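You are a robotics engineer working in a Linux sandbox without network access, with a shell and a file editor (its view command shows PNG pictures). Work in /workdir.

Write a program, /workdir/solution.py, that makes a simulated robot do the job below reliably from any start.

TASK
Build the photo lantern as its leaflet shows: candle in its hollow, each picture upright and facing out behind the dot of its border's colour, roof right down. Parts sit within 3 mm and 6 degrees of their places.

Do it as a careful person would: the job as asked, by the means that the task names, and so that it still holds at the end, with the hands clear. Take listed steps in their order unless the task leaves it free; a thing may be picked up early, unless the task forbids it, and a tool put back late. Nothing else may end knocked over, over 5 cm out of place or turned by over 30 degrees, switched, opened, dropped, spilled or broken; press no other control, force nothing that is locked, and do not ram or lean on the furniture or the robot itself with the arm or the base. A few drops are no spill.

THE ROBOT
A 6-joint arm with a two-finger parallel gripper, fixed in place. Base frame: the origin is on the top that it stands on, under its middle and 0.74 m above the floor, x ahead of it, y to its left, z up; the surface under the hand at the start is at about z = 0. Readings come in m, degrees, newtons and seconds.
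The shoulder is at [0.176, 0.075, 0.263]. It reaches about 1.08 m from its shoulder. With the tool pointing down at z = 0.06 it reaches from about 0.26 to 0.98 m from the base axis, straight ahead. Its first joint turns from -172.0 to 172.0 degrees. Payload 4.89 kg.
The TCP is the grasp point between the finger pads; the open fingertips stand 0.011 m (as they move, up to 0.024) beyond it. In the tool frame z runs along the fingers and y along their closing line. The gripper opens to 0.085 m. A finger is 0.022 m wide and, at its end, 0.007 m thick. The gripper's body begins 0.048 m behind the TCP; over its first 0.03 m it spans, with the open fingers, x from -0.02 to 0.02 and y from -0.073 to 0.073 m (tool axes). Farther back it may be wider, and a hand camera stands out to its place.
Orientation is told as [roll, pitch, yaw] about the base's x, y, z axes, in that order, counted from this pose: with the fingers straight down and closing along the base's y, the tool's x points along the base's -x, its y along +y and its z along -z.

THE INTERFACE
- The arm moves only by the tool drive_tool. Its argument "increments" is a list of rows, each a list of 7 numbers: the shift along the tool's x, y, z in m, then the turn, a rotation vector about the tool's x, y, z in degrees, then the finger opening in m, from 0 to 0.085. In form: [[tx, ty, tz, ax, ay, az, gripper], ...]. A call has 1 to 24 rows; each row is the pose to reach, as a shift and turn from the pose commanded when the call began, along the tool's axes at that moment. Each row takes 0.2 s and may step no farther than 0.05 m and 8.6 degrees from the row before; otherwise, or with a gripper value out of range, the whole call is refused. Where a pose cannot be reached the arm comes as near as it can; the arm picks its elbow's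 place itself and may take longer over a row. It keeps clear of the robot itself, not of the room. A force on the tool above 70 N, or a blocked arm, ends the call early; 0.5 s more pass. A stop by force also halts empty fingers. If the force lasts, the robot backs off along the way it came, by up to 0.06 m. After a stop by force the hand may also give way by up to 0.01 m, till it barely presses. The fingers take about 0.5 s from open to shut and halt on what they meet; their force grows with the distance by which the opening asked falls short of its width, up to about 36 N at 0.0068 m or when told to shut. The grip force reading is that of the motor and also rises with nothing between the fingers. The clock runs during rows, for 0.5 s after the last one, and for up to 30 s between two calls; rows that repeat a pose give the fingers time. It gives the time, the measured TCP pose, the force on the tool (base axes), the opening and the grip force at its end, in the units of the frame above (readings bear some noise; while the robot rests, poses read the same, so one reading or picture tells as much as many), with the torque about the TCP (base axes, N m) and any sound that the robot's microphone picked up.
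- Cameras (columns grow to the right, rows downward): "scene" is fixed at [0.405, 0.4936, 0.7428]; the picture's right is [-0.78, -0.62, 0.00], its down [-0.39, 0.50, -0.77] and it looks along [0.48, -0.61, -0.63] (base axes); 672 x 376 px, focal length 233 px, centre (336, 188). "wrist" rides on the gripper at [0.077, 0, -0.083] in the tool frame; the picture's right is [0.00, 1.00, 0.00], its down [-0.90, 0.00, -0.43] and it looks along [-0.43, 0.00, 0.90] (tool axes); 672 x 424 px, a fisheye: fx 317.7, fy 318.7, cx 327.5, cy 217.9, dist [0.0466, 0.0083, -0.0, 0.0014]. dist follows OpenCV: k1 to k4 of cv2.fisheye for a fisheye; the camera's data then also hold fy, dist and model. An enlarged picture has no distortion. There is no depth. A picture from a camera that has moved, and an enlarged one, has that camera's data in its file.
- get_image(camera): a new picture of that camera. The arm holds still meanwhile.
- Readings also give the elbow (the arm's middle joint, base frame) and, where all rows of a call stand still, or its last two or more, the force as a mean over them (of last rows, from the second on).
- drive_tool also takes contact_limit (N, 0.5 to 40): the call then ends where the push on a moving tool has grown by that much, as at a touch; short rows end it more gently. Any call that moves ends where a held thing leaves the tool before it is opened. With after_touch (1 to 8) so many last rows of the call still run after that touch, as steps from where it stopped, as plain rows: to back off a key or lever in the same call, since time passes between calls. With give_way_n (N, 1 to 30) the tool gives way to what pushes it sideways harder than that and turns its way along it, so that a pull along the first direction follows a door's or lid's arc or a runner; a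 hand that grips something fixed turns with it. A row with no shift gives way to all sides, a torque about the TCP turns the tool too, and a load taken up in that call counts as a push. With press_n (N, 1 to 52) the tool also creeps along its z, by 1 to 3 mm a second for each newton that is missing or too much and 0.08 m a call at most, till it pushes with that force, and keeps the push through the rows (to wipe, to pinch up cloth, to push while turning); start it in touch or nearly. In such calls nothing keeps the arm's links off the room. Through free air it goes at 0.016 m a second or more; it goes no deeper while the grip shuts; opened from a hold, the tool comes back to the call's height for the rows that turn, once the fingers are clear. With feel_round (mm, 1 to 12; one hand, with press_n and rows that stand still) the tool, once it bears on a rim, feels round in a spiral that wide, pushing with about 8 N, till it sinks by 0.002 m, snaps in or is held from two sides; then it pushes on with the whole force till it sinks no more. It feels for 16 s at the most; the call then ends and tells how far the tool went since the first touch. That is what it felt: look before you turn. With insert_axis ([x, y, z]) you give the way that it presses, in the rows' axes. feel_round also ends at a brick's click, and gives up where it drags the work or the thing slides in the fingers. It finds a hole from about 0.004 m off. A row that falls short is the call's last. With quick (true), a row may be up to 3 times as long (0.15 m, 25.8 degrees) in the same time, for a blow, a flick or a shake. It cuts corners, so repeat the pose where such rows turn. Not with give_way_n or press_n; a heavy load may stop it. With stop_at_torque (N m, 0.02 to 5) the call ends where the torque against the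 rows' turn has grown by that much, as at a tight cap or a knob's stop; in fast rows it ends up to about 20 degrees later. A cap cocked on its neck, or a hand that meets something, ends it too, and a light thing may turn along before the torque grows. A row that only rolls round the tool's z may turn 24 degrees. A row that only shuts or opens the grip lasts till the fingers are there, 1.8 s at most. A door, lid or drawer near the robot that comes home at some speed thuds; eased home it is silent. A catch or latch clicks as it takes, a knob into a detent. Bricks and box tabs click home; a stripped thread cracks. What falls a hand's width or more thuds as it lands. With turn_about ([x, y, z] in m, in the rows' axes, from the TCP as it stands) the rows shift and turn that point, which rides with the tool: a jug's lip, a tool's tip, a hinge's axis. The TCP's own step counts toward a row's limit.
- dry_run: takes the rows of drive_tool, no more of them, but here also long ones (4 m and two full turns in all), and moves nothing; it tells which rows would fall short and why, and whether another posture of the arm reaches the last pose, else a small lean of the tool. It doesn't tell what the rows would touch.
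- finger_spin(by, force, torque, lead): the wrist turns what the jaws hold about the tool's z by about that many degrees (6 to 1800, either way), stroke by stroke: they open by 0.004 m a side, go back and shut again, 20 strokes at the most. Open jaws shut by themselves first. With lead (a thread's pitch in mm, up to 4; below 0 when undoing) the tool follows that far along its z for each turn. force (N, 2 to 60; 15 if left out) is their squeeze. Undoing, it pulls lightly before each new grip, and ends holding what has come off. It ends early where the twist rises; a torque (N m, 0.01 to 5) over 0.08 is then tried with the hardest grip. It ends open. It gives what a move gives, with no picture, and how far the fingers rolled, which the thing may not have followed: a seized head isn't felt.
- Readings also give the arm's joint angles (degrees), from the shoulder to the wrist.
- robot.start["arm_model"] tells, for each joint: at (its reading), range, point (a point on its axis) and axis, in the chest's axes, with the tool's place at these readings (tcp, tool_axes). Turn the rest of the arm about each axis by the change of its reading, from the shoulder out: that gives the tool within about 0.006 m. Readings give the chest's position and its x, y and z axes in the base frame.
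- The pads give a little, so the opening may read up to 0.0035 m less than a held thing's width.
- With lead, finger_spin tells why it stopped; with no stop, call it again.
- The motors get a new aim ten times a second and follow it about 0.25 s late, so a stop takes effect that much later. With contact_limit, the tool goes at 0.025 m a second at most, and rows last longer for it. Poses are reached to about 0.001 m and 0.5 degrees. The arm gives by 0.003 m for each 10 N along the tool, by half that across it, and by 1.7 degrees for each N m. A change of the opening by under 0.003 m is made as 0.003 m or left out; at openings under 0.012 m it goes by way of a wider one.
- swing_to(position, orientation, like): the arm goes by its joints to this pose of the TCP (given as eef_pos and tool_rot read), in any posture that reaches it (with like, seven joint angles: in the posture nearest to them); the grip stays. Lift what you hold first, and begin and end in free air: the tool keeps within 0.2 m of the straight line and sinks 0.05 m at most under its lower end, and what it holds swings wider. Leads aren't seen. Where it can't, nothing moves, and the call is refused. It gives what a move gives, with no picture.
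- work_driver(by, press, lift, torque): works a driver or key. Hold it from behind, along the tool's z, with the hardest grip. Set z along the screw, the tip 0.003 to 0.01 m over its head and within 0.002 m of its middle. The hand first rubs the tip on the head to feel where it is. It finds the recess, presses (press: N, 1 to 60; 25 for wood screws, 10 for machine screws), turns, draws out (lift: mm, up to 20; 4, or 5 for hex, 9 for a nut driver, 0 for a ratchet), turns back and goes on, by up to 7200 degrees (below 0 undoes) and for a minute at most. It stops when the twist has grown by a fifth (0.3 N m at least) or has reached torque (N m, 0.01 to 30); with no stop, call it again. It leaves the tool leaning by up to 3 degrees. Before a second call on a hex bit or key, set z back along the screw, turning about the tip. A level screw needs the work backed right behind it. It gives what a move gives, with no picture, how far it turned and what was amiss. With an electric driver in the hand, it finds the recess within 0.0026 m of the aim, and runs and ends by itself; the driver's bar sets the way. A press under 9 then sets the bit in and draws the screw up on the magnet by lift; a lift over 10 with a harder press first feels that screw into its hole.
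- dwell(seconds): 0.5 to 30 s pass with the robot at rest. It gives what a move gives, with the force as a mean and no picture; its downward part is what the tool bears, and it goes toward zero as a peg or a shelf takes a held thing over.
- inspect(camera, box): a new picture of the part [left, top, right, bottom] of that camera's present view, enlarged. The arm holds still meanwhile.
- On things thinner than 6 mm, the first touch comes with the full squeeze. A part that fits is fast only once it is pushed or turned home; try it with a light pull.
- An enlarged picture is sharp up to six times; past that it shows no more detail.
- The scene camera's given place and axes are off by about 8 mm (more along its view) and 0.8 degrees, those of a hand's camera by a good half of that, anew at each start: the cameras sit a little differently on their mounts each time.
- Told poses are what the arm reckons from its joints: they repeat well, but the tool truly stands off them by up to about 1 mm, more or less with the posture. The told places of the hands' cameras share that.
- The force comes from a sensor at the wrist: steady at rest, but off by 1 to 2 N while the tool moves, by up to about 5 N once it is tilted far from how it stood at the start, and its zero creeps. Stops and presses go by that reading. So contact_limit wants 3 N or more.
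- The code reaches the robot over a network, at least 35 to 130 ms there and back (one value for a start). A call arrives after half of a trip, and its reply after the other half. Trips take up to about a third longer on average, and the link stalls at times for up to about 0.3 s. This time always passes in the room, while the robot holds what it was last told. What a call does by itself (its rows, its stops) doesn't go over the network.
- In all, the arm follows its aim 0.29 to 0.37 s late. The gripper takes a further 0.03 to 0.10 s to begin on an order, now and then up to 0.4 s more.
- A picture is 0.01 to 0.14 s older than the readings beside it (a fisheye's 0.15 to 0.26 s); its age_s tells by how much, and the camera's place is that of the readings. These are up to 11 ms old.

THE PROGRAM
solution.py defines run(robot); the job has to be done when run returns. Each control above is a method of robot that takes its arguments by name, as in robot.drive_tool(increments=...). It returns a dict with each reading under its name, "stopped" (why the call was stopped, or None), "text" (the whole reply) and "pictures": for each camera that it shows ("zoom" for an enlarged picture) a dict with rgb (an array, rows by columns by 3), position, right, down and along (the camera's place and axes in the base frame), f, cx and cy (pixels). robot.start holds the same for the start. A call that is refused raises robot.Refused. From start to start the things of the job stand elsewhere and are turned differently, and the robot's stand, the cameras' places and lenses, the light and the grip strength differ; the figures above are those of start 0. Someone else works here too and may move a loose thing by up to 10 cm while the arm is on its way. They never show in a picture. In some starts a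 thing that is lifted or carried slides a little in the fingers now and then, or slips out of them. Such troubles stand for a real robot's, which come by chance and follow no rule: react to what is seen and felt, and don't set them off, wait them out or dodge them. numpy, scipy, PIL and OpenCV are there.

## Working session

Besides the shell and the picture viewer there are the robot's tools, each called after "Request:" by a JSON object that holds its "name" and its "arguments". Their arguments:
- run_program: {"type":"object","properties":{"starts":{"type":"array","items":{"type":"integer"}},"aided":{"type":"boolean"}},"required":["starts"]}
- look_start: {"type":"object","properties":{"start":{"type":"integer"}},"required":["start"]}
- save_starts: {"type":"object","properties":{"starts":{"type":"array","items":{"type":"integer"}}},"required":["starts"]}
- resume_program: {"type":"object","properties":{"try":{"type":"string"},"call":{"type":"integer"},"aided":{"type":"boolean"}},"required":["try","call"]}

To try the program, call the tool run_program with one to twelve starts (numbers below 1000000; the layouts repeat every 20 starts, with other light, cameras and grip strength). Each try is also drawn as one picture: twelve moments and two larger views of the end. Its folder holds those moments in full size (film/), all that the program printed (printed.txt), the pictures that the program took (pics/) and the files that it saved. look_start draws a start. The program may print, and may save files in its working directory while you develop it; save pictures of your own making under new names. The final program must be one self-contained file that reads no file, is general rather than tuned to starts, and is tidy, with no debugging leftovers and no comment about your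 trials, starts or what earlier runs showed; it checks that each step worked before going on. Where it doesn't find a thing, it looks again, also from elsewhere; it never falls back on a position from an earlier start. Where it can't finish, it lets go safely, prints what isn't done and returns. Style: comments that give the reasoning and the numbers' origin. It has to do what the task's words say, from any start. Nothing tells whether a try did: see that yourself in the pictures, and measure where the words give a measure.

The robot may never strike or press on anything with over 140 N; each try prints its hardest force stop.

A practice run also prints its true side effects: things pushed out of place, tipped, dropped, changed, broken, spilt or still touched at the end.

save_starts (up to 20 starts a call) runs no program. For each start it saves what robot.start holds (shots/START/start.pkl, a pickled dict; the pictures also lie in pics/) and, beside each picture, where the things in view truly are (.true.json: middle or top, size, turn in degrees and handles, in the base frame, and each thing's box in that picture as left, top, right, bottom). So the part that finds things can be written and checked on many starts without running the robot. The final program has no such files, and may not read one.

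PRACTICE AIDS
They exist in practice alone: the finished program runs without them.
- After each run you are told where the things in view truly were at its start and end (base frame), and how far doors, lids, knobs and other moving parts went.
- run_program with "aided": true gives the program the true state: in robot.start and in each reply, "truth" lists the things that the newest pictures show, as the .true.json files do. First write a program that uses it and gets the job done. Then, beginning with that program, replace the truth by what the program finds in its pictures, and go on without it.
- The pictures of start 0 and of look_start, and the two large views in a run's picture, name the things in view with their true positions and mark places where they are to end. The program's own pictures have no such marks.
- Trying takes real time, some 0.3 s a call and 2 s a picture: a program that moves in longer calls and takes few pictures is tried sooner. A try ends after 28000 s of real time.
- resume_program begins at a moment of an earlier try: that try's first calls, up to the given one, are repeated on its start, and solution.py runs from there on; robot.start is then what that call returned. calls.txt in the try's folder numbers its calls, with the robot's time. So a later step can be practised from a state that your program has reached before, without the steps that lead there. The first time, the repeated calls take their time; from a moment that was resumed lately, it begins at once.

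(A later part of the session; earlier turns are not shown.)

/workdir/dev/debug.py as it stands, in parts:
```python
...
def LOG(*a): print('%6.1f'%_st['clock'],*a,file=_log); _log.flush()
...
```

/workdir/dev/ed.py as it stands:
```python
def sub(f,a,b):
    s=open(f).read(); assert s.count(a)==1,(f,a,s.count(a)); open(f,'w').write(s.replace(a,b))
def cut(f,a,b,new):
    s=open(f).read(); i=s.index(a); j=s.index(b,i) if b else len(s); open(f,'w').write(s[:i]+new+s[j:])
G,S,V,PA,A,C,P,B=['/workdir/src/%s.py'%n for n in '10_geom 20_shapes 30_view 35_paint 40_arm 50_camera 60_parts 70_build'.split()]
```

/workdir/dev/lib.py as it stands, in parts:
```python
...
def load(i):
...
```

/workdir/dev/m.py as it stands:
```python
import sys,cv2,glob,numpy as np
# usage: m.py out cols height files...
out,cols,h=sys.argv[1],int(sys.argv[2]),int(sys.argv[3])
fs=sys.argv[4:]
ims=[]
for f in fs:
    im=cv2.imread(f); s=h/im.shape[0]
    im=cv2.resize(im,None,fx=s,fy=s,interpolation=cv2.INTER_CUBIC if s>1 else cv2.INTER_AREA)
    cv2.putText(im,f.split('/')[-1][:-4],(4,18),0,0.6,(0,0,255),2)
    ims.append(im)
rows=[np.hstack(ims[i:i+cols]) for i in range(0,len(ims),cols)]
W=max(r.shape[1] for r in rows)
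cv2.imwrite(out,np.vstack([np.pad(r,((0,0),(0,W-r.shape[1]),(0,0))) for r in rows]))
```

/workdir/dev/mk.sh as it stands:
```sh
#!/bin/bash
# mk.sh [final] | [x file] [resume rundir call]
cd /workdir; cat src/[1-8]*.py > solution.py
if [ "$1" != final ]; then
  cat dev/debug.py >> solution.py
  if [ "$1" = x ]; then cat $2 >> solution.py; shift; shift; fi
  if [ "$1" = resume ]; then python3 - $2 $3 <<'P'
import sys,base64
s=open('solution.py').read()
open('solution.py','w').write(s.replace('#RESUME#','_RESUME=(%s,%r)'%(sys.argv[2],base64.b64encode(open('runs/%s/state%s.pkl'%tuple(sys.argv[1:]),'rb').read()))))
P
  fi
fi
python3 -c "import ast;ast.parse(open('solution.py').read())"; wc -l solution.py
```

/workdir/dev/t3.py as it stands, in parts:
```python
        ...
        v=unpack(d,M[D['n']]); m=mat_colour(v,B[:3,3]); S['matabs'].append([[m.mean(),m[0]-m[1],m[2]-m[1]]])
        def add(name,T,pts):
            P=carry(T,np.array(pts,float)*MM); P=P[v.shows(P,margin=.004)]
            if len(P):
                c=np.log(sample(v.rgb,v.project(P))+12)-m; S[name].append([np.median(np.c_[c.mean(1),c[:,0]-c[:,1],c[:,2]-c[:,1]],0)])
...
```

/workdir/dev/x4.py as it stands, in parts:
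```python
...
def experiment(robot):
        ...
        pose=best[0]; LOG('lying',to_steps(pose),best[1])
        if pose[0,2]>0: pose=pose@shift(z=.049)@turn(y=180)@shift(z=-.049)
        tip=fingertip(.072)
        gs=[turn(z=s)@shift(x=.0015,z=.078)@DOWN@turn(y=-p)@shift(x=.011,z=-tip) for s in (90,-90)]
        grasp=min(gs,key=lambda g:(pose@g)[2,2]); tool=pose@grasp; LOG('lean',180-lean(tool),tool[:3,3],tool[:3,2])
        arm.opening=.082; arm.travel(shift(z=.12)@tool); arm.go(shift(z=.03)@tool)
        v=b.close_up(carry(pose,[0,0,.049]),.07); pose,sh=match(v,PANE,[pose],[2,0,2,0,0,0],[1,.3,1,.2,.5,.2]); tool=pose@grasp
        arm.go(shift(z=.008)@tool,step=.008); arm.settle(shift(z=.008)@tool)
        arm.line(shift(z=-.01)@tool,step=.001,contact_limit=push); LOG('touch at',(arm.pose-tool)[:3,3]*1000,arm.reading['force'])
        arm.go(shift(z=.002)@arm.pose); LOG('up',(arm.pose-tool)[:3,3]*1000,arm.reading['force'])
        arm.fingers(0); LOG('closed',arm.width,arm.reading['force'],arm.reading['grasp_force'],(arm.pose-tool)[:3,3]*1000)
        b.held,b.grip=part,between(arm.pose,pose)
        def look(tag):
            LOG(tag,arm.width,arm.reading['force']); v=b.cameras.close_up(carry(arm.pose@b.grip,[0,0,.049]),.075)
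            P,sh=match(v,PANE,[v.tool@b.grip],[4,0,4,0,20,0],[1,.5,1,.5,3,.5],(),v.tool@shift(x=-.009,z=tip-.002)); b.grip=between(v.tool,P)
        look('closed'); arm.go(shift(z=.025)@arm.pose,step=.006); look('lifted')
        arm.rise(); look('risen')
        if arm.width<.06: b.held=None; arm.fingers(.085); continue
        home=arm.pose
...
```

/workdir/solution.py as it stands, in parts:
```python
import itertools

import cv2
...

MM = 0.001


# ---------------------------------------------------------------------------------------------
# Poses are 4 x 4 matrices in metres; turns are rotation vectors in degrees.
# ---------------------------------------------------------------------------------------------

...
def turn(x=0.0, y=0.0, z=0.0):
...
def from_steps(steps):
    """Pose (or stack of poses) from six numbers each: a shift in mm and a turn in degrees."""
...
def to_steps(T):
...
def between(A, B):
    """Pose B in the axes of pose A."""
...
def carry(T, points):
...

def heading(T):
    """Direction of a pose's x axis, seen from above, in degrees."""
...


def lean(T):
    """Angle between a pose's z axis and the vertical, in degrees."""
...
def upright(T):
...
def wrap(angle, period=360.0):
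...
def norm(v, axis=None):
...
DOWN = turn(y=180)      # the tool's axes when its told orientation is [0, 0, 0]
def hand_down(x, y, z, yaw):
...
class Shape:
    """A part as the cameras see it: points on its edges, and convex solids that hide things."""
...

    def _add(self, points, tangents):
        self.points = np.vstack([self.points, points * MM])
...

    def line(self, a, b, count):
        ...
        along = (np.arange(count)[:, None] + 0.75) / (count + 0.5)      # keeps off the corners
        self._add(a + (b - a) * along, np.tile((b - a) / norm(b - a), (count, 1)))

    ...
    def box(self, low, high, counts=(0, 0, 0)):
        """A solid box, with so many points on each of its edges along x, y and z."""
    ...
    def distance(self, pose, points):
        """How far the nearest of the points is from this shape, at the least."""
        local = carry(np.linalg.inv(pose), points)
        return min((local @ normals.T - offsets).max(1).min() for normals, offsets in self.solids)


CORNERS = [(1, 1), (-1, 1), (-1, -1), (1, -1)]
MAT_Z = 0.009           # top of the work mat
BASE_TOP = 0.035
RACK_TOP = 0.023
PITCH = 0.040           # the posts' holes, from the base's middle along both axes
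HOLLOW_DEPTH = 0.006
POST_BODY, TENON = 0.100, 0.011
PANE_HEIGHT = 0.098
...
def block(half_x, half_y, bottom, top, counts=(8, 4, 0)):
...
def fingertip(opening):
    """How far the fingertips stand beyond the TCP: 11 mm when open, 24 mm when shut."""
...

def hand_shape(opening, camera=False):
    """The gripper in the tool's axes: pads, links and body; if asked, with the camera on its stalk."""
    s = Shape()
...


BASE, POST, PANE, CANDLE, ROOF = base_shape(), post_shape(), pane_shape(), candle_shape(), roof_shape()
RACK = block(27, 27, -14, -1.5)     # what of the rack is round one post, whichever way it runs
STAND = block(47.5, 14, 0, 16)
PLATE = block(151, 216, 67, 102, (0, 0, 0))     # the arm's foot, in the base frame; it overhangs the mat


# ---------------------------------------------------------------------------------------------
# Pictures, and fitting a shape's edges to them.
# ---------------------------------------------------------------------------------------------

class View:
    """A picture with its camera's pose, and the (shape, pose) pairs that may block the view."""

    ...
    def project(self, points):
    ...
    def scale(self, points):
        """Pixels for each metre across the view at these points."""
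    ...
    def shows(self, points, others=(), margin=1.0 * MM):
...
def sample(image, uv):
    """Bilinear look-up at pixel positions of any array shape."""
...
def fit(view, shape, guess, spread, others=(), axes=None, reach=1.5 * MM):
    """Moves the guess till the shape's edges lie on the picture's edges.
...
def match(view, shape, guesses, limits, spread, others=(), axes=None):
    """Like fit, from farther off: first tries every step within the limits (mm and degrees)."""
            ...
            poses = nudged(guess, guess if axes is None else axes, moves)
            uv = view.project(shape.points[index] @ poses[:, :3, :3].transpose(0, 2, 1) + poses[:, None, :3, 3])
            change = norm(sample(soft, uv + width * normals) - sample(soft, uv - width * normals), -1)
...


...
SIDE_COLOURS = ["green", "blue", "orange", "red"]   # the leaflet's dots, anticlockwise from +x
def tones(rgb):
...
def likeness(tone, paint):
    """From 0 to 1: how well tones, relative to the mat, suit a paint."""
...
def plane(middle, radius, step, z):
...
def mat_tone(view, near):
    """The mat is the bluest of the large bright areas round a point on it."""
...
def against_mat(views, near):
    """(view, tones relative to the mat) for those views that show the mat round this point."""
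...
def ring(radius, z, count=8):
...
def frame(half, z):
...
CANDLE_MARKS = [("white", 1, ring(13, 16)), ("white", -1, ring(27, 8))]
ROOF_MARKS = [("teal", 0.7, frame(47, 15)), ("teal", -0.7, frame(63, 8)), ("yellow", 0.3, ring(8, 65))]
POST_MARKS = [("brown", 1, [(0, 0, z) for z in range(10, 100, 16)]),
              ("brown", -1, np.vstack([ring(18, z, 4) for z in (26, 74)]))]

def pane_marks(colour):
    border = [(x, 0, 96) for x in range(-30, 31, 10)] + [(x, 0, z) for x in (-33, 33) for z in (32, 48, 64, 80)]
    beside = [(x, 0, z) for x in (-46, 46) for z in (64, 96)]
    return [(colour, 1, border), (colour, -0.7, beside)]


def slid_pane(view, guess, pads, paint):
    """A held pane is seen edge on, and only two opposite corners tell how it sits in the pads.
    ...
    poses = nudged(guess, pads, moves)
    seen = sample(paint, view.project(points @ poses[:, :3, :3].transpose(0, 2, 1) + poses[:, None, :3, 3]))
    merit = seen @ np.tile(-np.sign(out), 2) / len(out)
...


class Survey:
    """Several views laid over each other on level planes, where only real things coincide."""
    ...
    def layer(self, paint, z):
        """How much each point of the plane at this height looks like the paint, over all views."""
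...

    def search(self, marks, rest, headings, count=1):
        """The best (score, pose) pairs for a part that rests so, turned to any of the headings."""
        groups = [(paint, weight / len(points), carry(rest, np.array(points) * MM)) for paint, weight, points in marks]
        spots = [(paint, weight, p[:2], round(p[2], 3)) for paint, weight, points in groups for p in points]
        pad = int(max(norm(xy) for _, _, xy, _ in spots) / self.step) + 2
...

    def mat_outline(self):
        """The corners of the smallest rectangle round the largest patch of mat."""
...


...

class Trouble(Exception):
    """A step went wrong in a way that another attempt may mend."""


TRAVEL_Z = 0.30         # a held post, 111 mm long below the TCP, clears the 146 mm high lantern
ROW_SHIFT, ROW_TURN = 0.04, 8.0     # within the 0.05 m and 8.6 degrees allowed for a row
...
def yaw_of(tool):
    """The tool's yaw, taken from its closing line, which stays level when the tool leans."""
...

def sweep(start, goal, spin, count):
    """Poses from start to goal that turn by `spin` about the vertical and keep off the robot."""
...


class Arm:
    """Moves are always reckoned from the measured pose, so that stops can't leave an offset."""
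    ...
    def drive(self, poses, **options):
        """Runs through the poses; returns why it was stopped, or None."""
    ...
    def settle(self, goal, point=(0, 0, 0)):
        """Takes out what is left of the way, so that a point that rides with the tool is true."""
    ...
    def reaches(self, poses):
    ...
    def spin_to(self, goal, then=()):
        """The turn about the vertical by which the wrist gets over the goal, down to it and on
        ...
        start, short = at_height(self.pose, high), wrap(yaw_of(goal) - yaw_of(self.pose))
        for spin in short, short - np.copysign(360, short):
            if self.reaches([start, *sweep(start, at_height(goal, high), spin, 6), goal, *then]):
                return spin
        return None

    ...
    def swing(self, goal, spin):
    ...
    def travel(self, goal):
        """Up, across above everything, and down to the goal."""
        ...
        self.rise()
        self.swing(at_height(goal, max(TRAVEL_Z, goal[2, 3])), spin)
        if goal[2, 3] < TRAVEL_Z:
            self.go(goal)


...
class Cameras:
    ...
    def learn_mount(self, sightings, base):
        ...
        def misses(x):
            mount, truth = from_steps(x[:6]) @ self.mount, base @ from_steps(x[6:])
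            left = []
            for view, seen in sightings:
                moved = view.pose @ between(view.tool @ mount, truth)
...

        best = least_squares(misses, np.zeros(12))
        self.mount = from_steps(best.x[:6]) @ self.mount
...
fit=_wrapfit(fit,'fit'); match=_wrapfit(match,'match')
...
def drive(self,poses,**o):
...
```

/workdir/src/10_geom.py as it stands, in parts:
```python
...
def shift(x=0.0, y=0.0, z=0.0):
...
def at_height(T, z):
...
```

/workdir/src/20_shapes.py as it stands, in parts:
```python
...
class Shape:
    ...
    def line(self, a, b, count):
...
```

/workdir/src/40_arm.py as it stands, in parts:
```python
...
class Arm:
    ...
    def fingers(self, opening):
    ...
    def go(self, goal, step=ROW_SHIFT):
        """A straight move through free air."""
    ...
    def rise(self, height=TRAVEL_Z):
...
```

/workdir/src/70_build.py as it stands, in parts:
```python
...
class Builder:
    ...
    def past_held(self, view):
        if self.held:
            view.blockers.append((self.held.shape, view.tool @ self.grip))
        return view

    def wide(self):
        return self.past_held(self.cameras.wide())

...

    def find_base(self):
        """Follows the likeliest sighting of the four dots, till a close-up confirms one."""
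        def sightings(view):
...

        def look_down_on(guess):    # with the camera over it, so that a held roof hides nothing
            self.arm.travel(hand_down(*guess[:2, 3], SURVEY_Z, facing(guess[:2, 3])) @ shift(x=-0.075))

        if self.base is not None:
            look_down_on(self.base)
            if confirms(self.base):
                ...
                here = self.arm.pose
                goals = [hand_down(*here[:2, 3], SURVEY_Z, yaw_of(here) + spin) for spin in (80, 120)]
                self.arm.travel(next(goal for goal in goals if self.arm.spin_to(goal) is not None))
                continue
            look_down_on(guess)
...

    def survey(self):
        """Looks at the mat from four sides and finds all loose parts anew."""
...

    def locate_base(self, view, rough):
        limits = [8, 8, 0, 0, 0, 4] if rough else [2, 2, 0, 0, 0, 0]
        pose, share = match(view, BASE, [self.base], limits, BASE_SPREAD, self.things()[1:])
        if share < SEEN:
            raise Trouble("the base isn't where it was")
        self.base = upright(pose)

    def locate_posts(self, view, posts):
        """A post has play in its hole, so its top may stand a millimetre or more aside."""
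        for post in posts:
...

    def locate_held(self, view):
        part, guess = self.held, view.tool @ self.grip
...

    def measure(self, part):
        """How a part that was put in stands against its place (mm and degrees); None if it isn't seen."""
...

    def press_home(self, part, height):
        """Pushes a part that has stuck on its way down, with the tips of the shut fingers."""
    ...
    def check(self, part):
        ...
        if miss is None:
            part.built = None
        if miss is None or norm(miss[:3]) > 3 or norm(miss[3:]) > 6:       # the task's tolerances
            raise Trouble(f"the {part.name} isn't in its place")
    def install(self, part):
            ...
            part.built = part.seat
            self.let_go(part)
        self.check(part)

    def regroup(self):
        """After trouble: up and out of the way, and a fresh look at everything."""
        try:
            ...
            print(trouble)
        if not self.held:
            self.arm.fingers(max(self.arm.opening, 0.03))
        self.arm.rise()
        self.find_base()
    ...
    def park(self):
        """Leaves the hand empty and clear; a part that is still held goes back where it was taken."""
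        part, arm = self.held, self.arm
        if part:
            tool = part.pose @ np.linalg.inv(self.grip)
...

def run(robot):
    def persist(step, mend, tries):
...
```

```bash
cd /workdir; tail -16 runs/026_start18/log.txt | cut -c1-200; python3 dev/m.py view/m1.png 3 420 $(ls runs/026_start18/v*.jpg | tail -3) && echo ok
```

```text
 266.7     fit 001 locate PANE [ 0.1  -0.31  0.27 -0.12 -0.   -0.13] share 0.76 n 102
 270.5     match 002 locate PANE [-0.06  0.21  0.2   0.06  0.05 -0.29] share 0.84 n 69
 274.2       drive pick {'contact_limit': 6} left [ 0.05 -0.16  0.36 -0.27  0.3  -0.27] F [0.2, 0.1, 1.2] w 0.0282  []
 282.1     grip [ 0.35  0.   98.46] w 0.0026 lean 1.5 j7 86.7
 300.0 {'name': 'lake pane', 'centre': [0.532, -0.27, 0.01], 'size': [0.072, 0.003, 0.098], 'yaw': -90.0, 'tilt': 90, 'foot_top_z': [0.009, 0.012]}
 300.0 lying [ 580.92 -269.67   10.61  -69.31  -69.37   69.29] 0.9615384615384616
 300.0 lean 45.06581348132278 [ 0.5  -0.27  0.03] [ 0.71  0.   -0.71]
 312.5     match 004 experiment PANE [-0.08  0.09 -0.26 -0.13  0.01  0.01] share 0.85 n 94
 319.0       drive experiment {'contact_limit': 3} left [-9.03  0.59  9.46 -0.16  0.19  0.24] F [-0.5, -0.9, 2.2] w 0.0826  []
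 319.0 touch at [-0.31  0.61  3.08] [-0.5, -0.9, 2.2]
 320.1 up [-0.61  0.71  5.08] [0.6, -1.4, 1.9]
 322.2 closed 0.0 [-1.4, 0.0, 12.6] 17.6 [-0.61  0.21  8.48]
 322.2 closed 0.0 [-1.4, 0.0, 12.6]
 322.2        TRUTH held blue pane: centre in tool [ 4.3   0.48 41.13] minus belief [-0.38  0.21  0.12] tilt 90 (belief 90.2) dyaw -0.0
 322.2     match 005 look PANE [-0.02  0.68  0.32  0.06  0.13 -0.21] share 1.00 n 56
 323.6       drive go {} left [ 7.96 -0.19 -8.02  0.04  0.3  -0.14] F [-0.6, -1.0, 1.3] w 0.0 stopped in row 4: the held thing left the tool []
ok
```

View /workdir/view/m1.png

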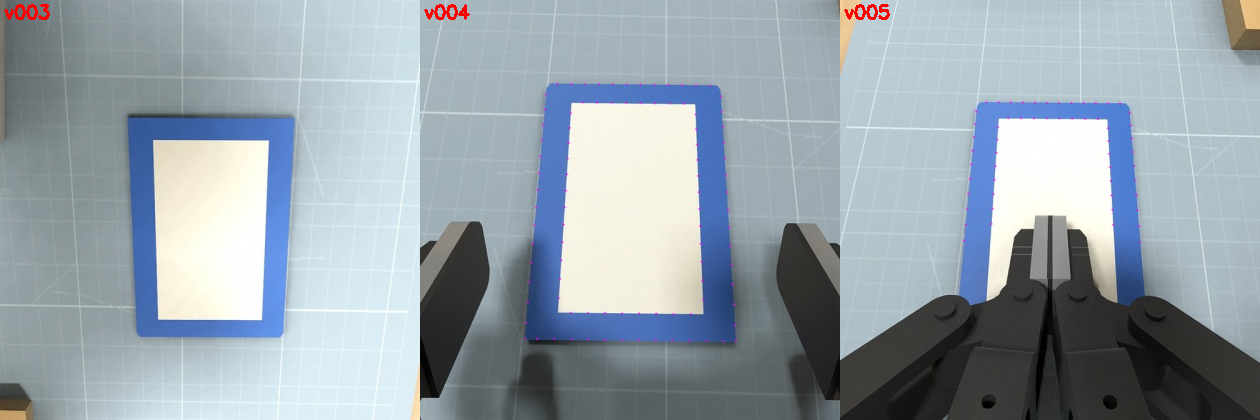

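```bash
cd /workdir; tail -9 runs/026_start18/calls.txt | cut -c1-400; python3 - <<'E'
import cv2
im=cv2.imread('/workdir/runs/026_start18/v004.jpg'); import pickle,numpy as np
d=pickle.load(open('/workdir/runs/026_start18/v004.pkl','rb')); im=cv2.imdecode(d['jpg'],1)[...,::-1]
c=[im[y-25:y+25,x-25:x+25] for x,y in ((203,135),(469,137),(168,543),(503,549))]
cv2.imwrite('/workdir/view/m1.png',cv2.resize(np.hstack(c),None,fx=5,fy=5,interpolation=cv2.INTER_CUBIC))
E
```

```text
273 312.6 s inspect
274 314.2 s drive_tool
275 315.3 s drive_tool
276 316.4 s drive_tool
277 319.0 s drive_tool
278 320.1 s drive_tool
279 322.2 s drive_tool
280 322.2 s inspect
281 323.6 s drive_tool
```

View /workdir/view/m1.png

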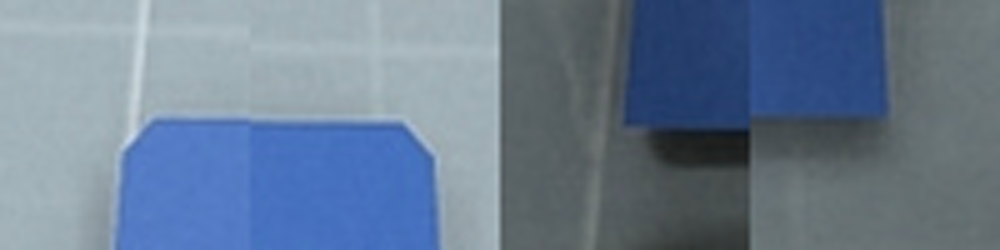

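```bash
cd /workdir; python3 - <<'E'
exec(open('/workdir/dev/ed.py').read())
sub('dev/x4.py',"step=.001,contact_limit=push); LOG('touch at',(arm.pose-tool)[:3,3]*1000,arm.reading['force'])","step=.0016,contact_limit=push); LOG('touch at',(arm.pose-tool)[:3,3]*1000,arm.reading['force'],arm.reading['text'][:200].replace('\\n','|'))")
sub('dev/x4.py',"arm.go(shift(z=.002)@arm.pose); LOG","arm.go(shift(z=.0014*(rep>0))@arm.pose); LOG")
sub('dev/x4.py',"arm.fingers(0); LOG","arm.fingers(.064); LOG")
sub('dev/x4.py',"arm.go(shift(z=.025)@arm.pose,step=.006); look('lifted')\n        arm.rise(); look","arm.line(shift(z=.025)@arm.pose,step=.006); look('lifted')\n        arm.line(at_height(arm.pose,.3)); look")
sub('dev/x4.py',"if arm.width<.06:","if arm.width<.068:")
E
dev/mk.sh x dev/x4.py resume 025_start18 235
```

```text
1403 solution.py
```

Request:
{"name": "resume_program", "arguments": {"try": "025_start18", "call": 235, "aided": true}}

```text
start 18: the program ran to its end; ended at 412 s after 99 calls; force stops 0; side effects: none; picture: runs/027_start18/film.png
truly, at the start (base frame, m): plaster lantern base middle [0.423, -0.414, 0.022], turned -8.0 degrees; battery candle middle [0.545, -0.281, 0.027], turned 125.0 degrees; grooved post middle [0.802, -0.382, 0.073], turned 179.0 degrees; grooved post middle [0.748, -0.381, 0.073], turned 179.0 degrees; grooved post middle [0.694, -0.38, 0.073], turned 179.0 degrees; grooved post middle [0.64, -0.38, 0.073], turned 179.0 degrees; lake pane middle [0.161, -0.411, 0.058], turned 179.0 degrees; sunset pane middle [0.281, -0.413, 0.058], turned 179.0 degrees; daisy pane middle [0.282, -0.298, 0.058], turned 179.0 degrees; poppy pane middle [0.162, -0.296, 0.058], turned 179.0 degrees; lantern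 roof middle [0.723, -0.256, 0.043], turned 179.0 degrees; photo lantern leaflet middle [0.474, -0.626, 0.133], turned -179.0 degrees
truly, at the end (base frame, m): plaster lantern base middle [0.423, -0.414, 0.022], turned -8.0 degrees; battery candle middle [0.423, -0.413, 0.047], turned 87.0 degrees; grooved post middle [0.457, -0.459, 0.085], turned 82.0 degrees; grooved post middle [0.377, -0.448, 0.085], turned 82.0 degrees; grooved post middle [0.467, -0.379, 0.085], turned 82.0 degrees; grooved post middle [0.388, -0.369, 0.085], turned 172.0 degrees; lake pane middle [0.534, -0.272, 0.01], turned -89.0 degrees; sunset pane middle [0.281, -0.416, 0.058], turned 179.0 degrees; daisy pane middle [0.282, -0.301, 0.058], turned 179.0 degrees; poppy pane middle [0.162, -0.299, 0.058], turned 179.0 degrees; lantern roof middle [0.723, -0.256, 0.043], turned 179.0 degrees; photo lantern project board middle [0.467, -0.332, 0.013], turned 179.0 degrees; photo lantern leaflet middle [0.474, -0.626, 0.133], turned -179.0 degrees
```

```bash
cd /workdir; tail -n +8 runs/027_start18/log.txt | cut -c1-250 | grep -v "name"
```

```text
 296.8 lying [ 580.38 -268.04   10.67  -69.35  -69.35   69.25] 0.9423076923076923
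 296.8 lean 45.09107419920966 [ 0.5  -0.27  0.03] [ 0.71 -0.   -0.71]
 309.2     match 004 experiment PANE [-0.21  0.12  0.04 -0.12 -0.01  0.01] share 0.86 n 94
 312.8       drive experiment {'contact_limit': 3} left [-9.56  0.05  9.07 -0.22  0.21  0.19] F [-0.3, -1.4, 1.6] w 0.0826  []
 312.8 touch at [0.34 0.05 3.17] [-0.3, -1.4, 1.6] clock: 312.8|eef_pos: [0.4997, -0.2682, 0.0304]|tool_rot: [0.0, 45.0, -179.7]|force: [-0.3, -1.4, 1.6]|wrist_torque: [0.1, 0.15, 0.12]|grip_width: 0.0826|grasp_force: 0.1|joint angles: [-65.7, 47.0, 
 313.9 up [0.34 0.05 3.17] [-0.4, -1.9, 1.6]
 315.5 closed 0.0646 [-1.5, 0.0, 6.4] 0.7 [-0.16 -0.05  4.57]
 315.5 closed 0.0646 [-1.5, 0.0, 6.4]
 315.5        TRUTH held blue pane: centre in tool [ 7.71  0.8  38.62] minus belief [0.2  0.75 0.73] tilt 90 (belief 90.2) dyaw -0.0
 315.5     match 005 look PANE [-0.    1.21  0.2   0.22  0.43 -0.38] share 0.89 n 82
 317.6 lifted 0.0643 [0.2, -0.6, 1.4]
 317.6        TRUTH held blue pane: centre in tool [-8.98  0.27 54.66] minus belief [-16.67  -0.8   16.7 ] tilt 90 (belief 90.5) dyaw -0.5
 317.6     match 006 look PANE [ -2.81  -0.19   3.73  -0.03 -19.69   0.09] share 0.42 n 99
 320.2 risen 0.0643 [-1.1, -0.7, 2.1]
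 320.2        TRUTH held blue pane: centre in tool [-181.73    1.17  228.96] minus belief [-177.27    0.27  183.09] tilt 90 (belief 70.9) dyaw -0.4
 320.2     match 007 look PANE [ 2.23 -0.29 -3.   -0.64 17.05  0.42] share 0.39 n 84
 330.7 lying [ 580.95 -268.59   10.63  -69.12  -69.67   69.58] 0.9519230769230769
 330.7 lean 45.06920035163478 [ 0.5  -0.27  0.03] [ 0.71  0.01 -0.71]
 343.3     match 009 experiment PANE [-0.26 -0.12 -0.06 -0.05 -0.01 -0.  ] share 0.86 n 94
 348.3       drive experiment {'contact_limit': 3} left [-8.22  0.74  8.38 -0.23 -0.08  0.03] F [0.2, -0.3, 2.9] w 0.0826  []
 348.3 touch at [-0.16  0.71  1.74] [0.2, -0.3, 2.9] clock: 348.3|eef_pos: [0.4999, -0.2688, 0.0293]|tool_rot: [-0.2, 45.2, -179.5]|force: [0.2, -0.3, 2.9]|wrist_torque: [0.01, 0.35, -0.01]|grip_width: 0.0826|grasp_force: 0.1|joint angles: [-65.9, 47
 349.4 up [-0.26  0.31  2.44] [0.1, -0.8, 2.5]
 351.1 closed 0.0643 [0.4, -0.9, 5.5] 0.6 [-0.56  0.61  4.24]
 351.1 closed 0.0643 [0.4, -0.9, 5.5]
 351.1        TRUTH held blue pane: centre in tool [ 7.42  2.18 38.42] minus belief [-0.48  1.75  0.45] tilt 90 (belief 90.1) dyaw 0.5
 351.1     match 010 look PANE [-0.25  1.74  0.24  0.34  0.28 -0.51] share 0.81 n 83
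 353.3 lifted 0.0643 [0.4, -0.9, 1.6]
 353.3        TRUTH held blue pane: centre in tool [-9.09  1.93 54.78] minus belief [-16.86   0.06  16.65] tilt 90 (belief 90.3) dyaw -0.0
 353.3     match 011 look PANE [ -2.94   0.4    4.17  -0.41 -11.29  -0.2 ] share 0.38 n 102
 355.8 risen 0.0643 [-0.5, -0.1, 2.7]
 355.8        TRUTH held blue pane: centre in tool [-183.48    1.33  228.  ] minus belief [-183.1    -1.09  182.92] tilt 90 (belief 79.0) dyaw 0.1
 355.8     match 012 look PANE [ 3.88  0.01  0.2   0.17 15.2   0.07] share 0.32 n 85
 366.4 lying [ 581.68 -269.75   10.68  -68.79  -70.21   70.1 ] 0.9711538461538461
 366.4 lean 38.08925291410489 [ 0.5  -0.27  0.03] [ 0.62  0.01 -0.79]
 379.0     match 014 experiment PANE [-0.13  0.02  0.37 -0.1  -0.03  0.  ] share 0.87 n 92
 384.1       drive experiment {'contact_limit': 3} left [-4.92 -0.08  6.18 -0.13  0.18  0.16] F [0.9, -1.1, 2.9] w 0.0826 stopped in row 9: touch []
 384.1 touch at [ 0.07 -0.08 -2.1 ] [0.9, -1.1, 2.9] clock: 384.1|eef_pos: [0.5027, -0.2716, 0.0255]|tool_rot: [0.0, 38.0, -178.6]|force: [0.9, -1.1, 2.9]|wrist_torque: [0.13, 0.26, 0.1]|grip_width: 0.0826|grasp_force: 0.7|joint angles: [-62.6, 42.7,
 385.3 up [ 0.27 -0.58 -0.3 ] [0.1, -0.6, 1.8]
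 387.5 closed 0.072 [-0.6, -0.5, 8.5] 27.4 [-0.33 -0.78  0.8 ]
 387.5 closed 0.072 [-0.6, -0.5, 8.5]
 387.5        TRUTH held blue pane: centre in tool [12.8   0.45 33.42] minus belief [0.2  1.11 0.8 ] tilt 90 (belief 90.2) dyaw -0.2
 387.5     match 015 look PANE [ 0.17  0.87  0.27  0.13  0.16 -0.32] share 0.91 n 88
 389.6 lifted 0.072 [0.3, -1.2, 0.9]
 389.6        TRUTH held blue pane: centre in tool [12.68 -0.35 33.51] minus belief [-0.14 -0.4   0.68] tilt 90 (belief 90.2) dyaw -0.5
 389.6     match 016 look PANE [-0.    0.   -0.02 -0.02 -0.   -0.05] share 0.91 n 88
 392.2 risen 0.072 [-0.1, -1.1, 0.9]
 392.2        TRUTH held blue pane: centre in tool [13.28  0.1  33.1 ] minus belief [0.46 0.06 0.29] tilt 90 (belief 90.4) dyaw -0.5
 392.2     match 017 look PANE [-0.   -0.01  0.06 -0.03  0.   -0.01] share 0.90 n 88
 395.8 upright 0.072 [-0.4, -0.3, -0.5]
 395.8        TRUTH held blue pane: centre in tool [13.18 -0.22 33.98] minus belief [ 0.36 -0.25  1.11] tilt 0 (belief 0.6) dyaw -0.5
 395.8     match 018 look PANE [-0.04  0.    0.09  0.07  0.02  0.04] share 0.91 n 88
 401.6 later 0.072 [-0.4, -0.3, -0.5]
 401.6        TRUTH held blue pane: centre in tool [13.18 -0.22 33.98] minus belief [ 0.4  -0.24  1.03] tilt 0 (belief 0.6) dyaw -0.4
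 401.6     match 019 look PANE [ 0.02  0.01 -0.05  0.03 -0.05  0.02] share 0.90 n 88
 405.1 back 0.072 [0.2, -0.8, 1.5]
 405.1        TRUTH held blue pane: centre in tool [12.39 -0.11 33.54] minus belief [-0.39 -0.14  0.62] tilt 90 (belief 90.2) dyaw -0.5
 405.1     match 020 look PANE [ 0.04 -0.01 -0.02 -0.07 -0.   -0.03] share 0.91 n 88
```

```bash
cd /workdir; ls runs/027_start18/film | tr '\n' ' '; python3 - <<'E'
import pickle,glob
for f in sorted(glob.glob('/workdir/runs/027_start18/v*.pkl')):
    d=pickle.load(open(f,'rb')); print(f[-7:-4],[(t['name'][:3],t['centre'][1],t['tilt']) for t in d['truth'] if t['name'][:3] in('sun','dai','pop')],end=' ; ')
E
python3 dev/m.py view/m1.png 2 360 $(ls runs/027_start18/film/* | tail -4) && echo ok
```

```text
00_262s.png 01_278s.png 02_295s.png 03_295s.png 04_313s.png 05_329s.png 06_348s.png 07_367s.png 08_387s.png 09_387s.png 10_409s.png 11_412s.png 001 [('sun', -0.413, 2), ('dai', -0.298, 2), ('pop', -0.296, 2)] ; 002 [('sun', -0.413, 2), ('dai', -0.298, 2), ('pop', -0.296, 2)] ; 003 [('sun', -0.413, 2), ('dai', -0.298, 2), ('pop', -0.296, 2)] ; 004 [('sun', -0.413, 2), ('dai', -0.298, 2), ('pop', -0.296, 2)] ; 005 [('sun', -0.413, 2), ('dai', -0.298, 2), ('pop', -0.296, 2)] ; 006 [('sun', -0.413, 2), ('dai', -0.298, 2), ('pop', -0.296, 2)] ; 007 [('sun', -0.413, 2), ('dai', -0.298, 2), ('pop', -0.296, 2)] ; 008 [('sun', -0.413, 2), ('dai', -0.298, 2), ('pop', -0.296, 2)] ; 009 [('sun', -0.413, 2), ('dai', -0.298, 2), ('pop', -0.296, 2)] ; 010 [('sun', -0.413, 2), ('dai', -0.298, 2), ('pop', -0.296, 2)] ; 011 [('sun', -0.413, 2), ('dai', -0.298, 2), ('pop', -0.296, 2)] ; 012 [('sun', -0.413, 2), ('dai', -0.298, 2), ('pop', -0.296, 2)] ; 013 [('sun', -0.413, 2), ('dai', -0.298, 2), ('pop', -0.296, 2)] ; 014 [('sun', -0.413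, 2), ('dai', -0.298, 2), ('pop', -0.296, 2)] ; 015 [('sun', -0.416, 2), ('dai', -0.301, 2), ('pop', -0.3, 2)] ; 016 [('sun', -0.416, 1), ('dai', -0.301, 1), ('pop', -0.299, 1)] ; 017 [('sun', -0.416, 1), ('dai', -0.301, 1), ('pop', -0.299, 1)] ; 018 [('sun', -0.416, 1), ('dai', -0.301, 1), ('pop', -0.299, 1)] ; 019 [('sun', -0.416, 1), ('dai', -0.301, 1), ('pop', -0.299, 1)] ; 020 [('sun', -0.416, 1), ('dai', -0.301, 1), ('pop', -0.299, 1)] ; ok
```

View /workdir/view/m1.png

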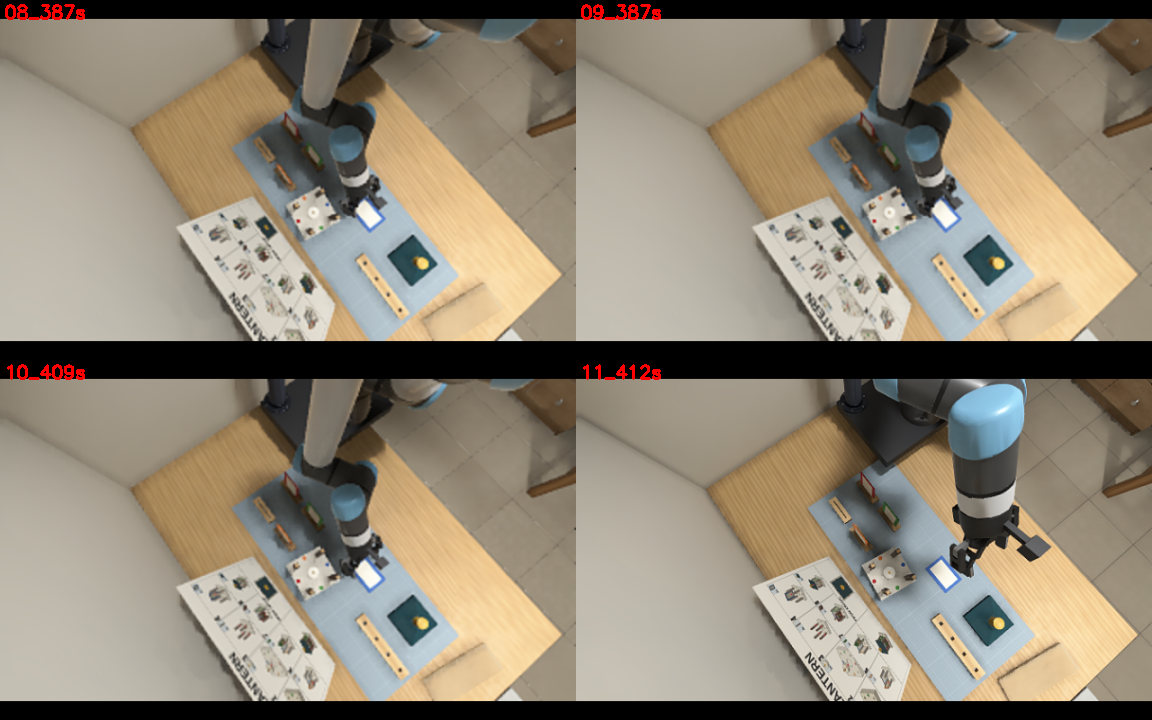

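```bash
cd /workdir; python3 - <<'E'
exec(open('/workdir/dev/ed.py').read())
# ---- shapes
sub(S,'''        return min((local @ normals.T - offsets).max(1).min() for normals, offsets in self.solids)''',
'''        return min((local @ normals.T - offsets).max(1).min(initial=np.inf) for normals, offsets in self.solids)''')
cut(S,'def hand_shape(','BASE, POST, PANE','''@functools.lru_cache
def hand_shape(opening, camera=False):
    """The gripper in the tool's axes: pads, links and body; if asked, with the camera on its stalk."""
    s = Shape()
    gap, tip = opening / 2 / MM, fingertip(opening) / MM
    boxes = [((-38, -45, -200), (38, 45, -66)), ((-62, -22, -125), (-38, 22, -76))]
    boxes += [((38, -20, -120), (104, 20, -72))] * camera
    for side in 1, -1:
        boxes += [((-11, side * gap, tip - 40), (11, side * (gap + 8), tip)),
                  ((-14, side * (gap + 5), tip - 45), (14, side * (gap + 20), tip - 18)),
                  ((-20, side * (gap + 5), -90), (20, side * 75, tip - 42))]
    for low, high in boxes:
        s.box(low, high, (2, 2, 3))
        s.add(np.array(list(itertools.product(*zip(low, high)))), np.zeros((8, 3)))
    return s


def wrist_points(tool):
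    """Points along the three wrist housings, from the arm's model: the first joint's axis is at
    x = 0.06, and the last two axes cross 0.242 m behind the TCP, 0.134 m left of the forearm."""
    last = carry(tool, [0, 0, -0.242])
    out = last[:2] - [0.06, 0]
    angle = np.arctan2(out[1], out[0]) - np.arcsin(min(1, 0.134 / norm(out)))
    left = np.array([-np.sin(angle), np.cos(angle), 0])
    back = np.cross(left, tool[:3, 2])
    middle = last + 0.1 * back / max(norm(back), 0.1)
    return np.vstack([np.linspace(last, middle, 3), np.linspace(middle, middle - 0.127 * left, 3)])


WRIST_RADIUS = 0.06
''')
s=open(S).read().replace('self._add(','self.add(').replace('def _add(','def add(');open(S,'w').write(s)
sub(S,'''RACK = block(27, 27, -14, -1.5)     # what of the rack is round one post, whichever way it runs''',
'''RACK = block(27, 14, -14, -0.5)     # the stretch of the rack that is round one post''')
sub(S,'''it overhangs the mat
''','''it overhangs the mat
MAT_HALF = np.array([0.38, 0.17])
# (shape, pose) in the mat's axes, with y toward the leaflet: the mat, the table, the leaflet that
# leans back by 27 degrees from just beyond the mat, and the wall behind it.
SURROUNDINGS = [(block(380, 170, 0, 9, (0, 0, 0)), shift()),
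                (block(2000, 2000, -500, 0, (0, 0, 0)), shift()),
                (block(340, 150, 0, 300, (0, 0, 0)), shift(y=0.185) @ turn(x=-27) @ shift(y=0.15)),
                (block(2000, 500, 0, 2000, (0, 0, 0)), shift(y=0.39 + 0.5))]
''')
sub(G,'import itertools\n','import functools\nimport itertools\nfrom collections import namedtuple\n')
# ---- view
s=open(V).read()+'''

def disagreement(view, shape, seen, pose):
    """How far the shape's points at this pose are, in the picture, from where it was seen (mm)."""
    gap = view.project(carry(pose, shape.points)) - view.project(carry(seen, shape.points))
    return gap.ravel() / view.scale(seen[:3, 3]) / MM


def triangulate(sightings, shape):
    """The pose that best suits (view, pose fitted in it) pairs, each of which is vague in depth."""
    def misses(x):
        return np.concatenate([disagreement(view, shape, seen, first @ from_steps(x)) for view, seen in sightings])

    first = sightings[0][1]
    return first @ from_steps(least_squares(misses, np.zeros(6), loss="soft_l1").x)
'''
open(V,'w').write(s)
cut(C,'            left = []\n','        best = least_squares','''            return np.concatenate([disagreement(view, BASE, seen, view.pose @ between(view.tool @ mount, truth))
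                                   for view, seen in sightings])

''')
# ---- paint
sub(PA,'def search(self, marks, rest, headings, count=1):','def search(self, marks, rest, headings, count=1, z_step=MM):')
sub(PA,'round(p[2], 3))','round(p[2] / z_step) * z_step)')
cut(PA,'    def mat_outline(self):',None,'''    def mat_pose(self):
        """The largest patch of mat: x runs along it, y toward the side with the leaflet's white."""
        mask = cv2.morphologyEx(np.uint8(self.layer("mat", MAT_Z) > 0.25), cv2.MORPH_OPEN, np.ones((3, 3)))
        labels = cv2.connectedComponents(cv2.dilate(mask, np.ones((7, 7))))[1] * mask
        patch = labels == np.bincount(labels[labels > 0], minlength=2).argmax()
        if patch.sum() * self.step ** 2 < 0.1:      # square metres, of its 0.26
            raise Trouble("the mat can't be made out")
        points = plane(self.middle, self.radius, self.step, 0)
        middle, size, angle = cv2.minAreaRect(np.float32(points[patch][:, :2]))
        pose = shift(*middle) @ turn(z=angle + 90 * (size[1] > size[0]))
        x, y, _ = np.moveaxis(carry(np.linalg.inv(pose), points), -1, 0)
        beside = (abs(x) < 0.2) & (abs(y) > 0.2) & (abs(y) < 0.3)
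        return pose @ turn(z=0 if (self.layer("white", 0.06) * np.sign(y))[beside].sum() > 0 else 180)


def without(view, tone, things):
    """The tones with known things painted over as mat, so that they don't pass for another."""
    tone = tone.astype(np.float32)
    for shape, pose in things:
        hull = cv2.convexHull(np.int32(np.clip(view.project(carry(pose, shape.points)), -9999, 9999)))
        cv2.fillConvexPoly(tone, hull, (0, 0, 0))
        cv2.polylines(tone, [hull], True, (0, 0, 0), int(4 * MM * view.scale(pose[:3, 3])) + 3)
    return view, tone


def home_in(views, marks, guess, middle):
    """Moves a pose in all six freedoms till the marks lie on their paints in every view: scatters
    poses round the best so far, ever more tightly and on ever sharper pictures."""
    random = np.random.default_rng(0)
    paints = [{paint: likeness(tone, paint) for paint, _, _ in marks} for _, tone in views]
    best = (guess @ shift(z=middle))[None]
    for size in 12, 10, 8, 6, 4, 3, 2, 1.5, 1, 0.7:     # mm and degrees
        poses = best[random.integers(len(best), size=2500)] @ from_steps(random.normal(0, size, (2500, 6)))
        score = 0
        for (view, _), maps in zip(views, paints):
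            blur = (1 + 0.4 * size) * MM * view.scale(guess[:3, 3])
            soft = {paint: cv2.GaussianBlur(image, (0, 0), blur) for paint, image in maps.items()}
            for paint, weight, points in marks:
                uv = view.project(carry_all(poses, np.array(points) * MM - [0, 0, middle]))
                score = score + weight * sample(soft[paint], uv).mean(1)
        best = poses[np.argsort(-score)[:25]]
    return best[0] @ shift(z=-middle)
''')
sub(G,'''def heading(T):''','''def carry_all(poses, points):
    """The points at each of a stack of poses."""
    return points @ poses[:, :3, :3].transpose(0, 2, 1) + poses[:, None, :3, 3]


def heading(T):''')
sub(PA,'view.project(points @ poses[:, :3, :3].transpose(0, 2, 1) + poses[:, None, :3, 3])','view.project(carry_all(poses, points))')
sub(V,'view.project(shape.points[index] @ poses[:, :3, :3].transpose(0, 2, 1) + poses[:, None, :3, 3])','view.project(carry_all(poses, shape.points[index]))')
sub(PA,'''

def pane_marks(colour):
    border = [(x, 0, 96) for x in range(-30, 31, 10)] + [(x, 0, z) for x in (-33, 33) for z in (32, 48, 64, 80)]
    beside = [(x, 0, z) for x in (-46, 46) for z in (64, 96)]
    return [(colour, 1, border), (colour, -0.7, beside)]
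''','''LYING_POST_MARKS = [("brown", 1, [(0, 0, z) for z in range(5, 100, 10)]),
                    ("brown", -0.7, np.vstack([ring(14, z, 8) for z in (15, 50, 85)])),
                    ("brown", -0.3, [(0, 0, -8), (0, 0, 108)])]


def pane_marks(colour):
    """For a pane in its stand, which hides the foot."""
    border = [(x, 0, 96) for x in range(-30, 31, 10)] + [(x, 0, z) for x in (-33, 33) for z in (32, 48, 64, 80)]
    beside = [(x, 0, z) for x in (-46, 46) for z in (64, 96)]
    return [(colour, 1, border), (colour, -0.7, beside)]


def lying_pane_marks(colour):
    def outline(half_x, half_z):
        return [(x * half_x, 0, 49 + y * half_z) for x, y, _ in frame(1, 0)]

    return [(colour, 1, outline(31.5, 45)), (colour, -0.7, outline(41, 54))]


def squareness(view, pose, paint):
    """A pane's foot has its corners cut off by 2 mm. How much more paint the corners of its top
    have than those of its foot: near 1 if this pose is the right way up, near -1 if not."""
    face = 1.5 * np.sign(between(pose, view.pose)[1, 3])
    corners = [[(x, face, z) for x in (-35.5, 35.5)] for z in (97.5, 0.5)]
    top, foot = sample(paint, view.project(carry(pose, np.array(corners) * MM))).mean(1)
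    return top - foot
''')
# ---- arm
sub(A,'''class Trouble(Exception):
    """A step went wrong in a way that another attempt may mend."""


''','')
sub(G,'''MM = 0.001
''','''MM = 0.001


class Trouble(Exception):
    """A step went wrong in a way that another attempt may mend."""
''')
sub(A,'''def sweep(''','''def straightened(tool):
    """A hand that leans far is set straight for travelling, lest its wrist swing wide."""
    return tool if lean(tool) > 150 else hand_down(*tool[:3, 3], yaw_of(tool))


def sweep(''')
sub(A,'''        for spin in short, short - np.copysign(360, short):
            if self.reaches([start, *sweep(start, at_height(goal, high), spin, 6), goal, *then]):
''','''        start, over = straightened(start), at_height(goal, high)
        for spin in short, short - np.copysign(360, short):
            if self.reaches([start, *sweep(start, straightened(over), spin, 6), over, goal, *then]):
''')
sub(A,'''        self.swing(at_height(goal, max(TRAVEL_Z, goal[2, 3])), spin)
        if goal''','''        over = at_height(goal, max(TRAVEL_Z, goal[2, 3]))
        if lean(self.pose) <= 150:
            self.go(straightened(self.pose))
        self.swing(straightened(over), spin)
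        if lean(over) <= 150:
            self.go(over)
        if goal''')
E
cat > src/60_parts.py <<'E'

# ---------------------------------------------------------------------------------------------
# The parts: how each is found, held and put in.
# ---------------------------------------------------------------------------------------------

QUARTERS = (0, 90, 180, 270)

# tool and pads are in the part's axes; pads is where they touch it, with y along their closing
# line. release is how far above its seat the part has to be let go, since the hand is in the way.
Grasp = namedtuple("Grasp", "tool pads width opening release cost")


class Part:
    holder = None               # the shape of what it stands in at first
    rest = shift(z=MAT_Z)       # how it stands, but for its place and heading
    posts = ()                  # the posts that guide it in
    pitches = (0, 12, -12, 24, -24)     # how the hand may lean between the pads
    # How far it may have moved in the fingers, at most and as a rule (mm and degrees, pads' axes).
    # Flat pads fix all but a slide across or along them and a turn between them.
    held_limits, held_spread = [6, 0, 16, 0, 6, 0], [1.5, 0.5, 2, 0.4, 1.5, 0.5]
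    top = None                  # how high it is, if it may be pushed there
    check_from = 0              # where it is checked from, in multiples of its way from the base's middle

    def __init__(self, name, seat):
        self.name = name
        self.seat = seat        # its place, in the base's axes
        self.pose = None        # where it is while loose, as long as that is known
        self.last = None        # where it was when it got lost
        self.home = None        # where it stood at first
        self.built = None       # where it was last seen in the lantern, in the base's axes

    def grasps(self, pose):
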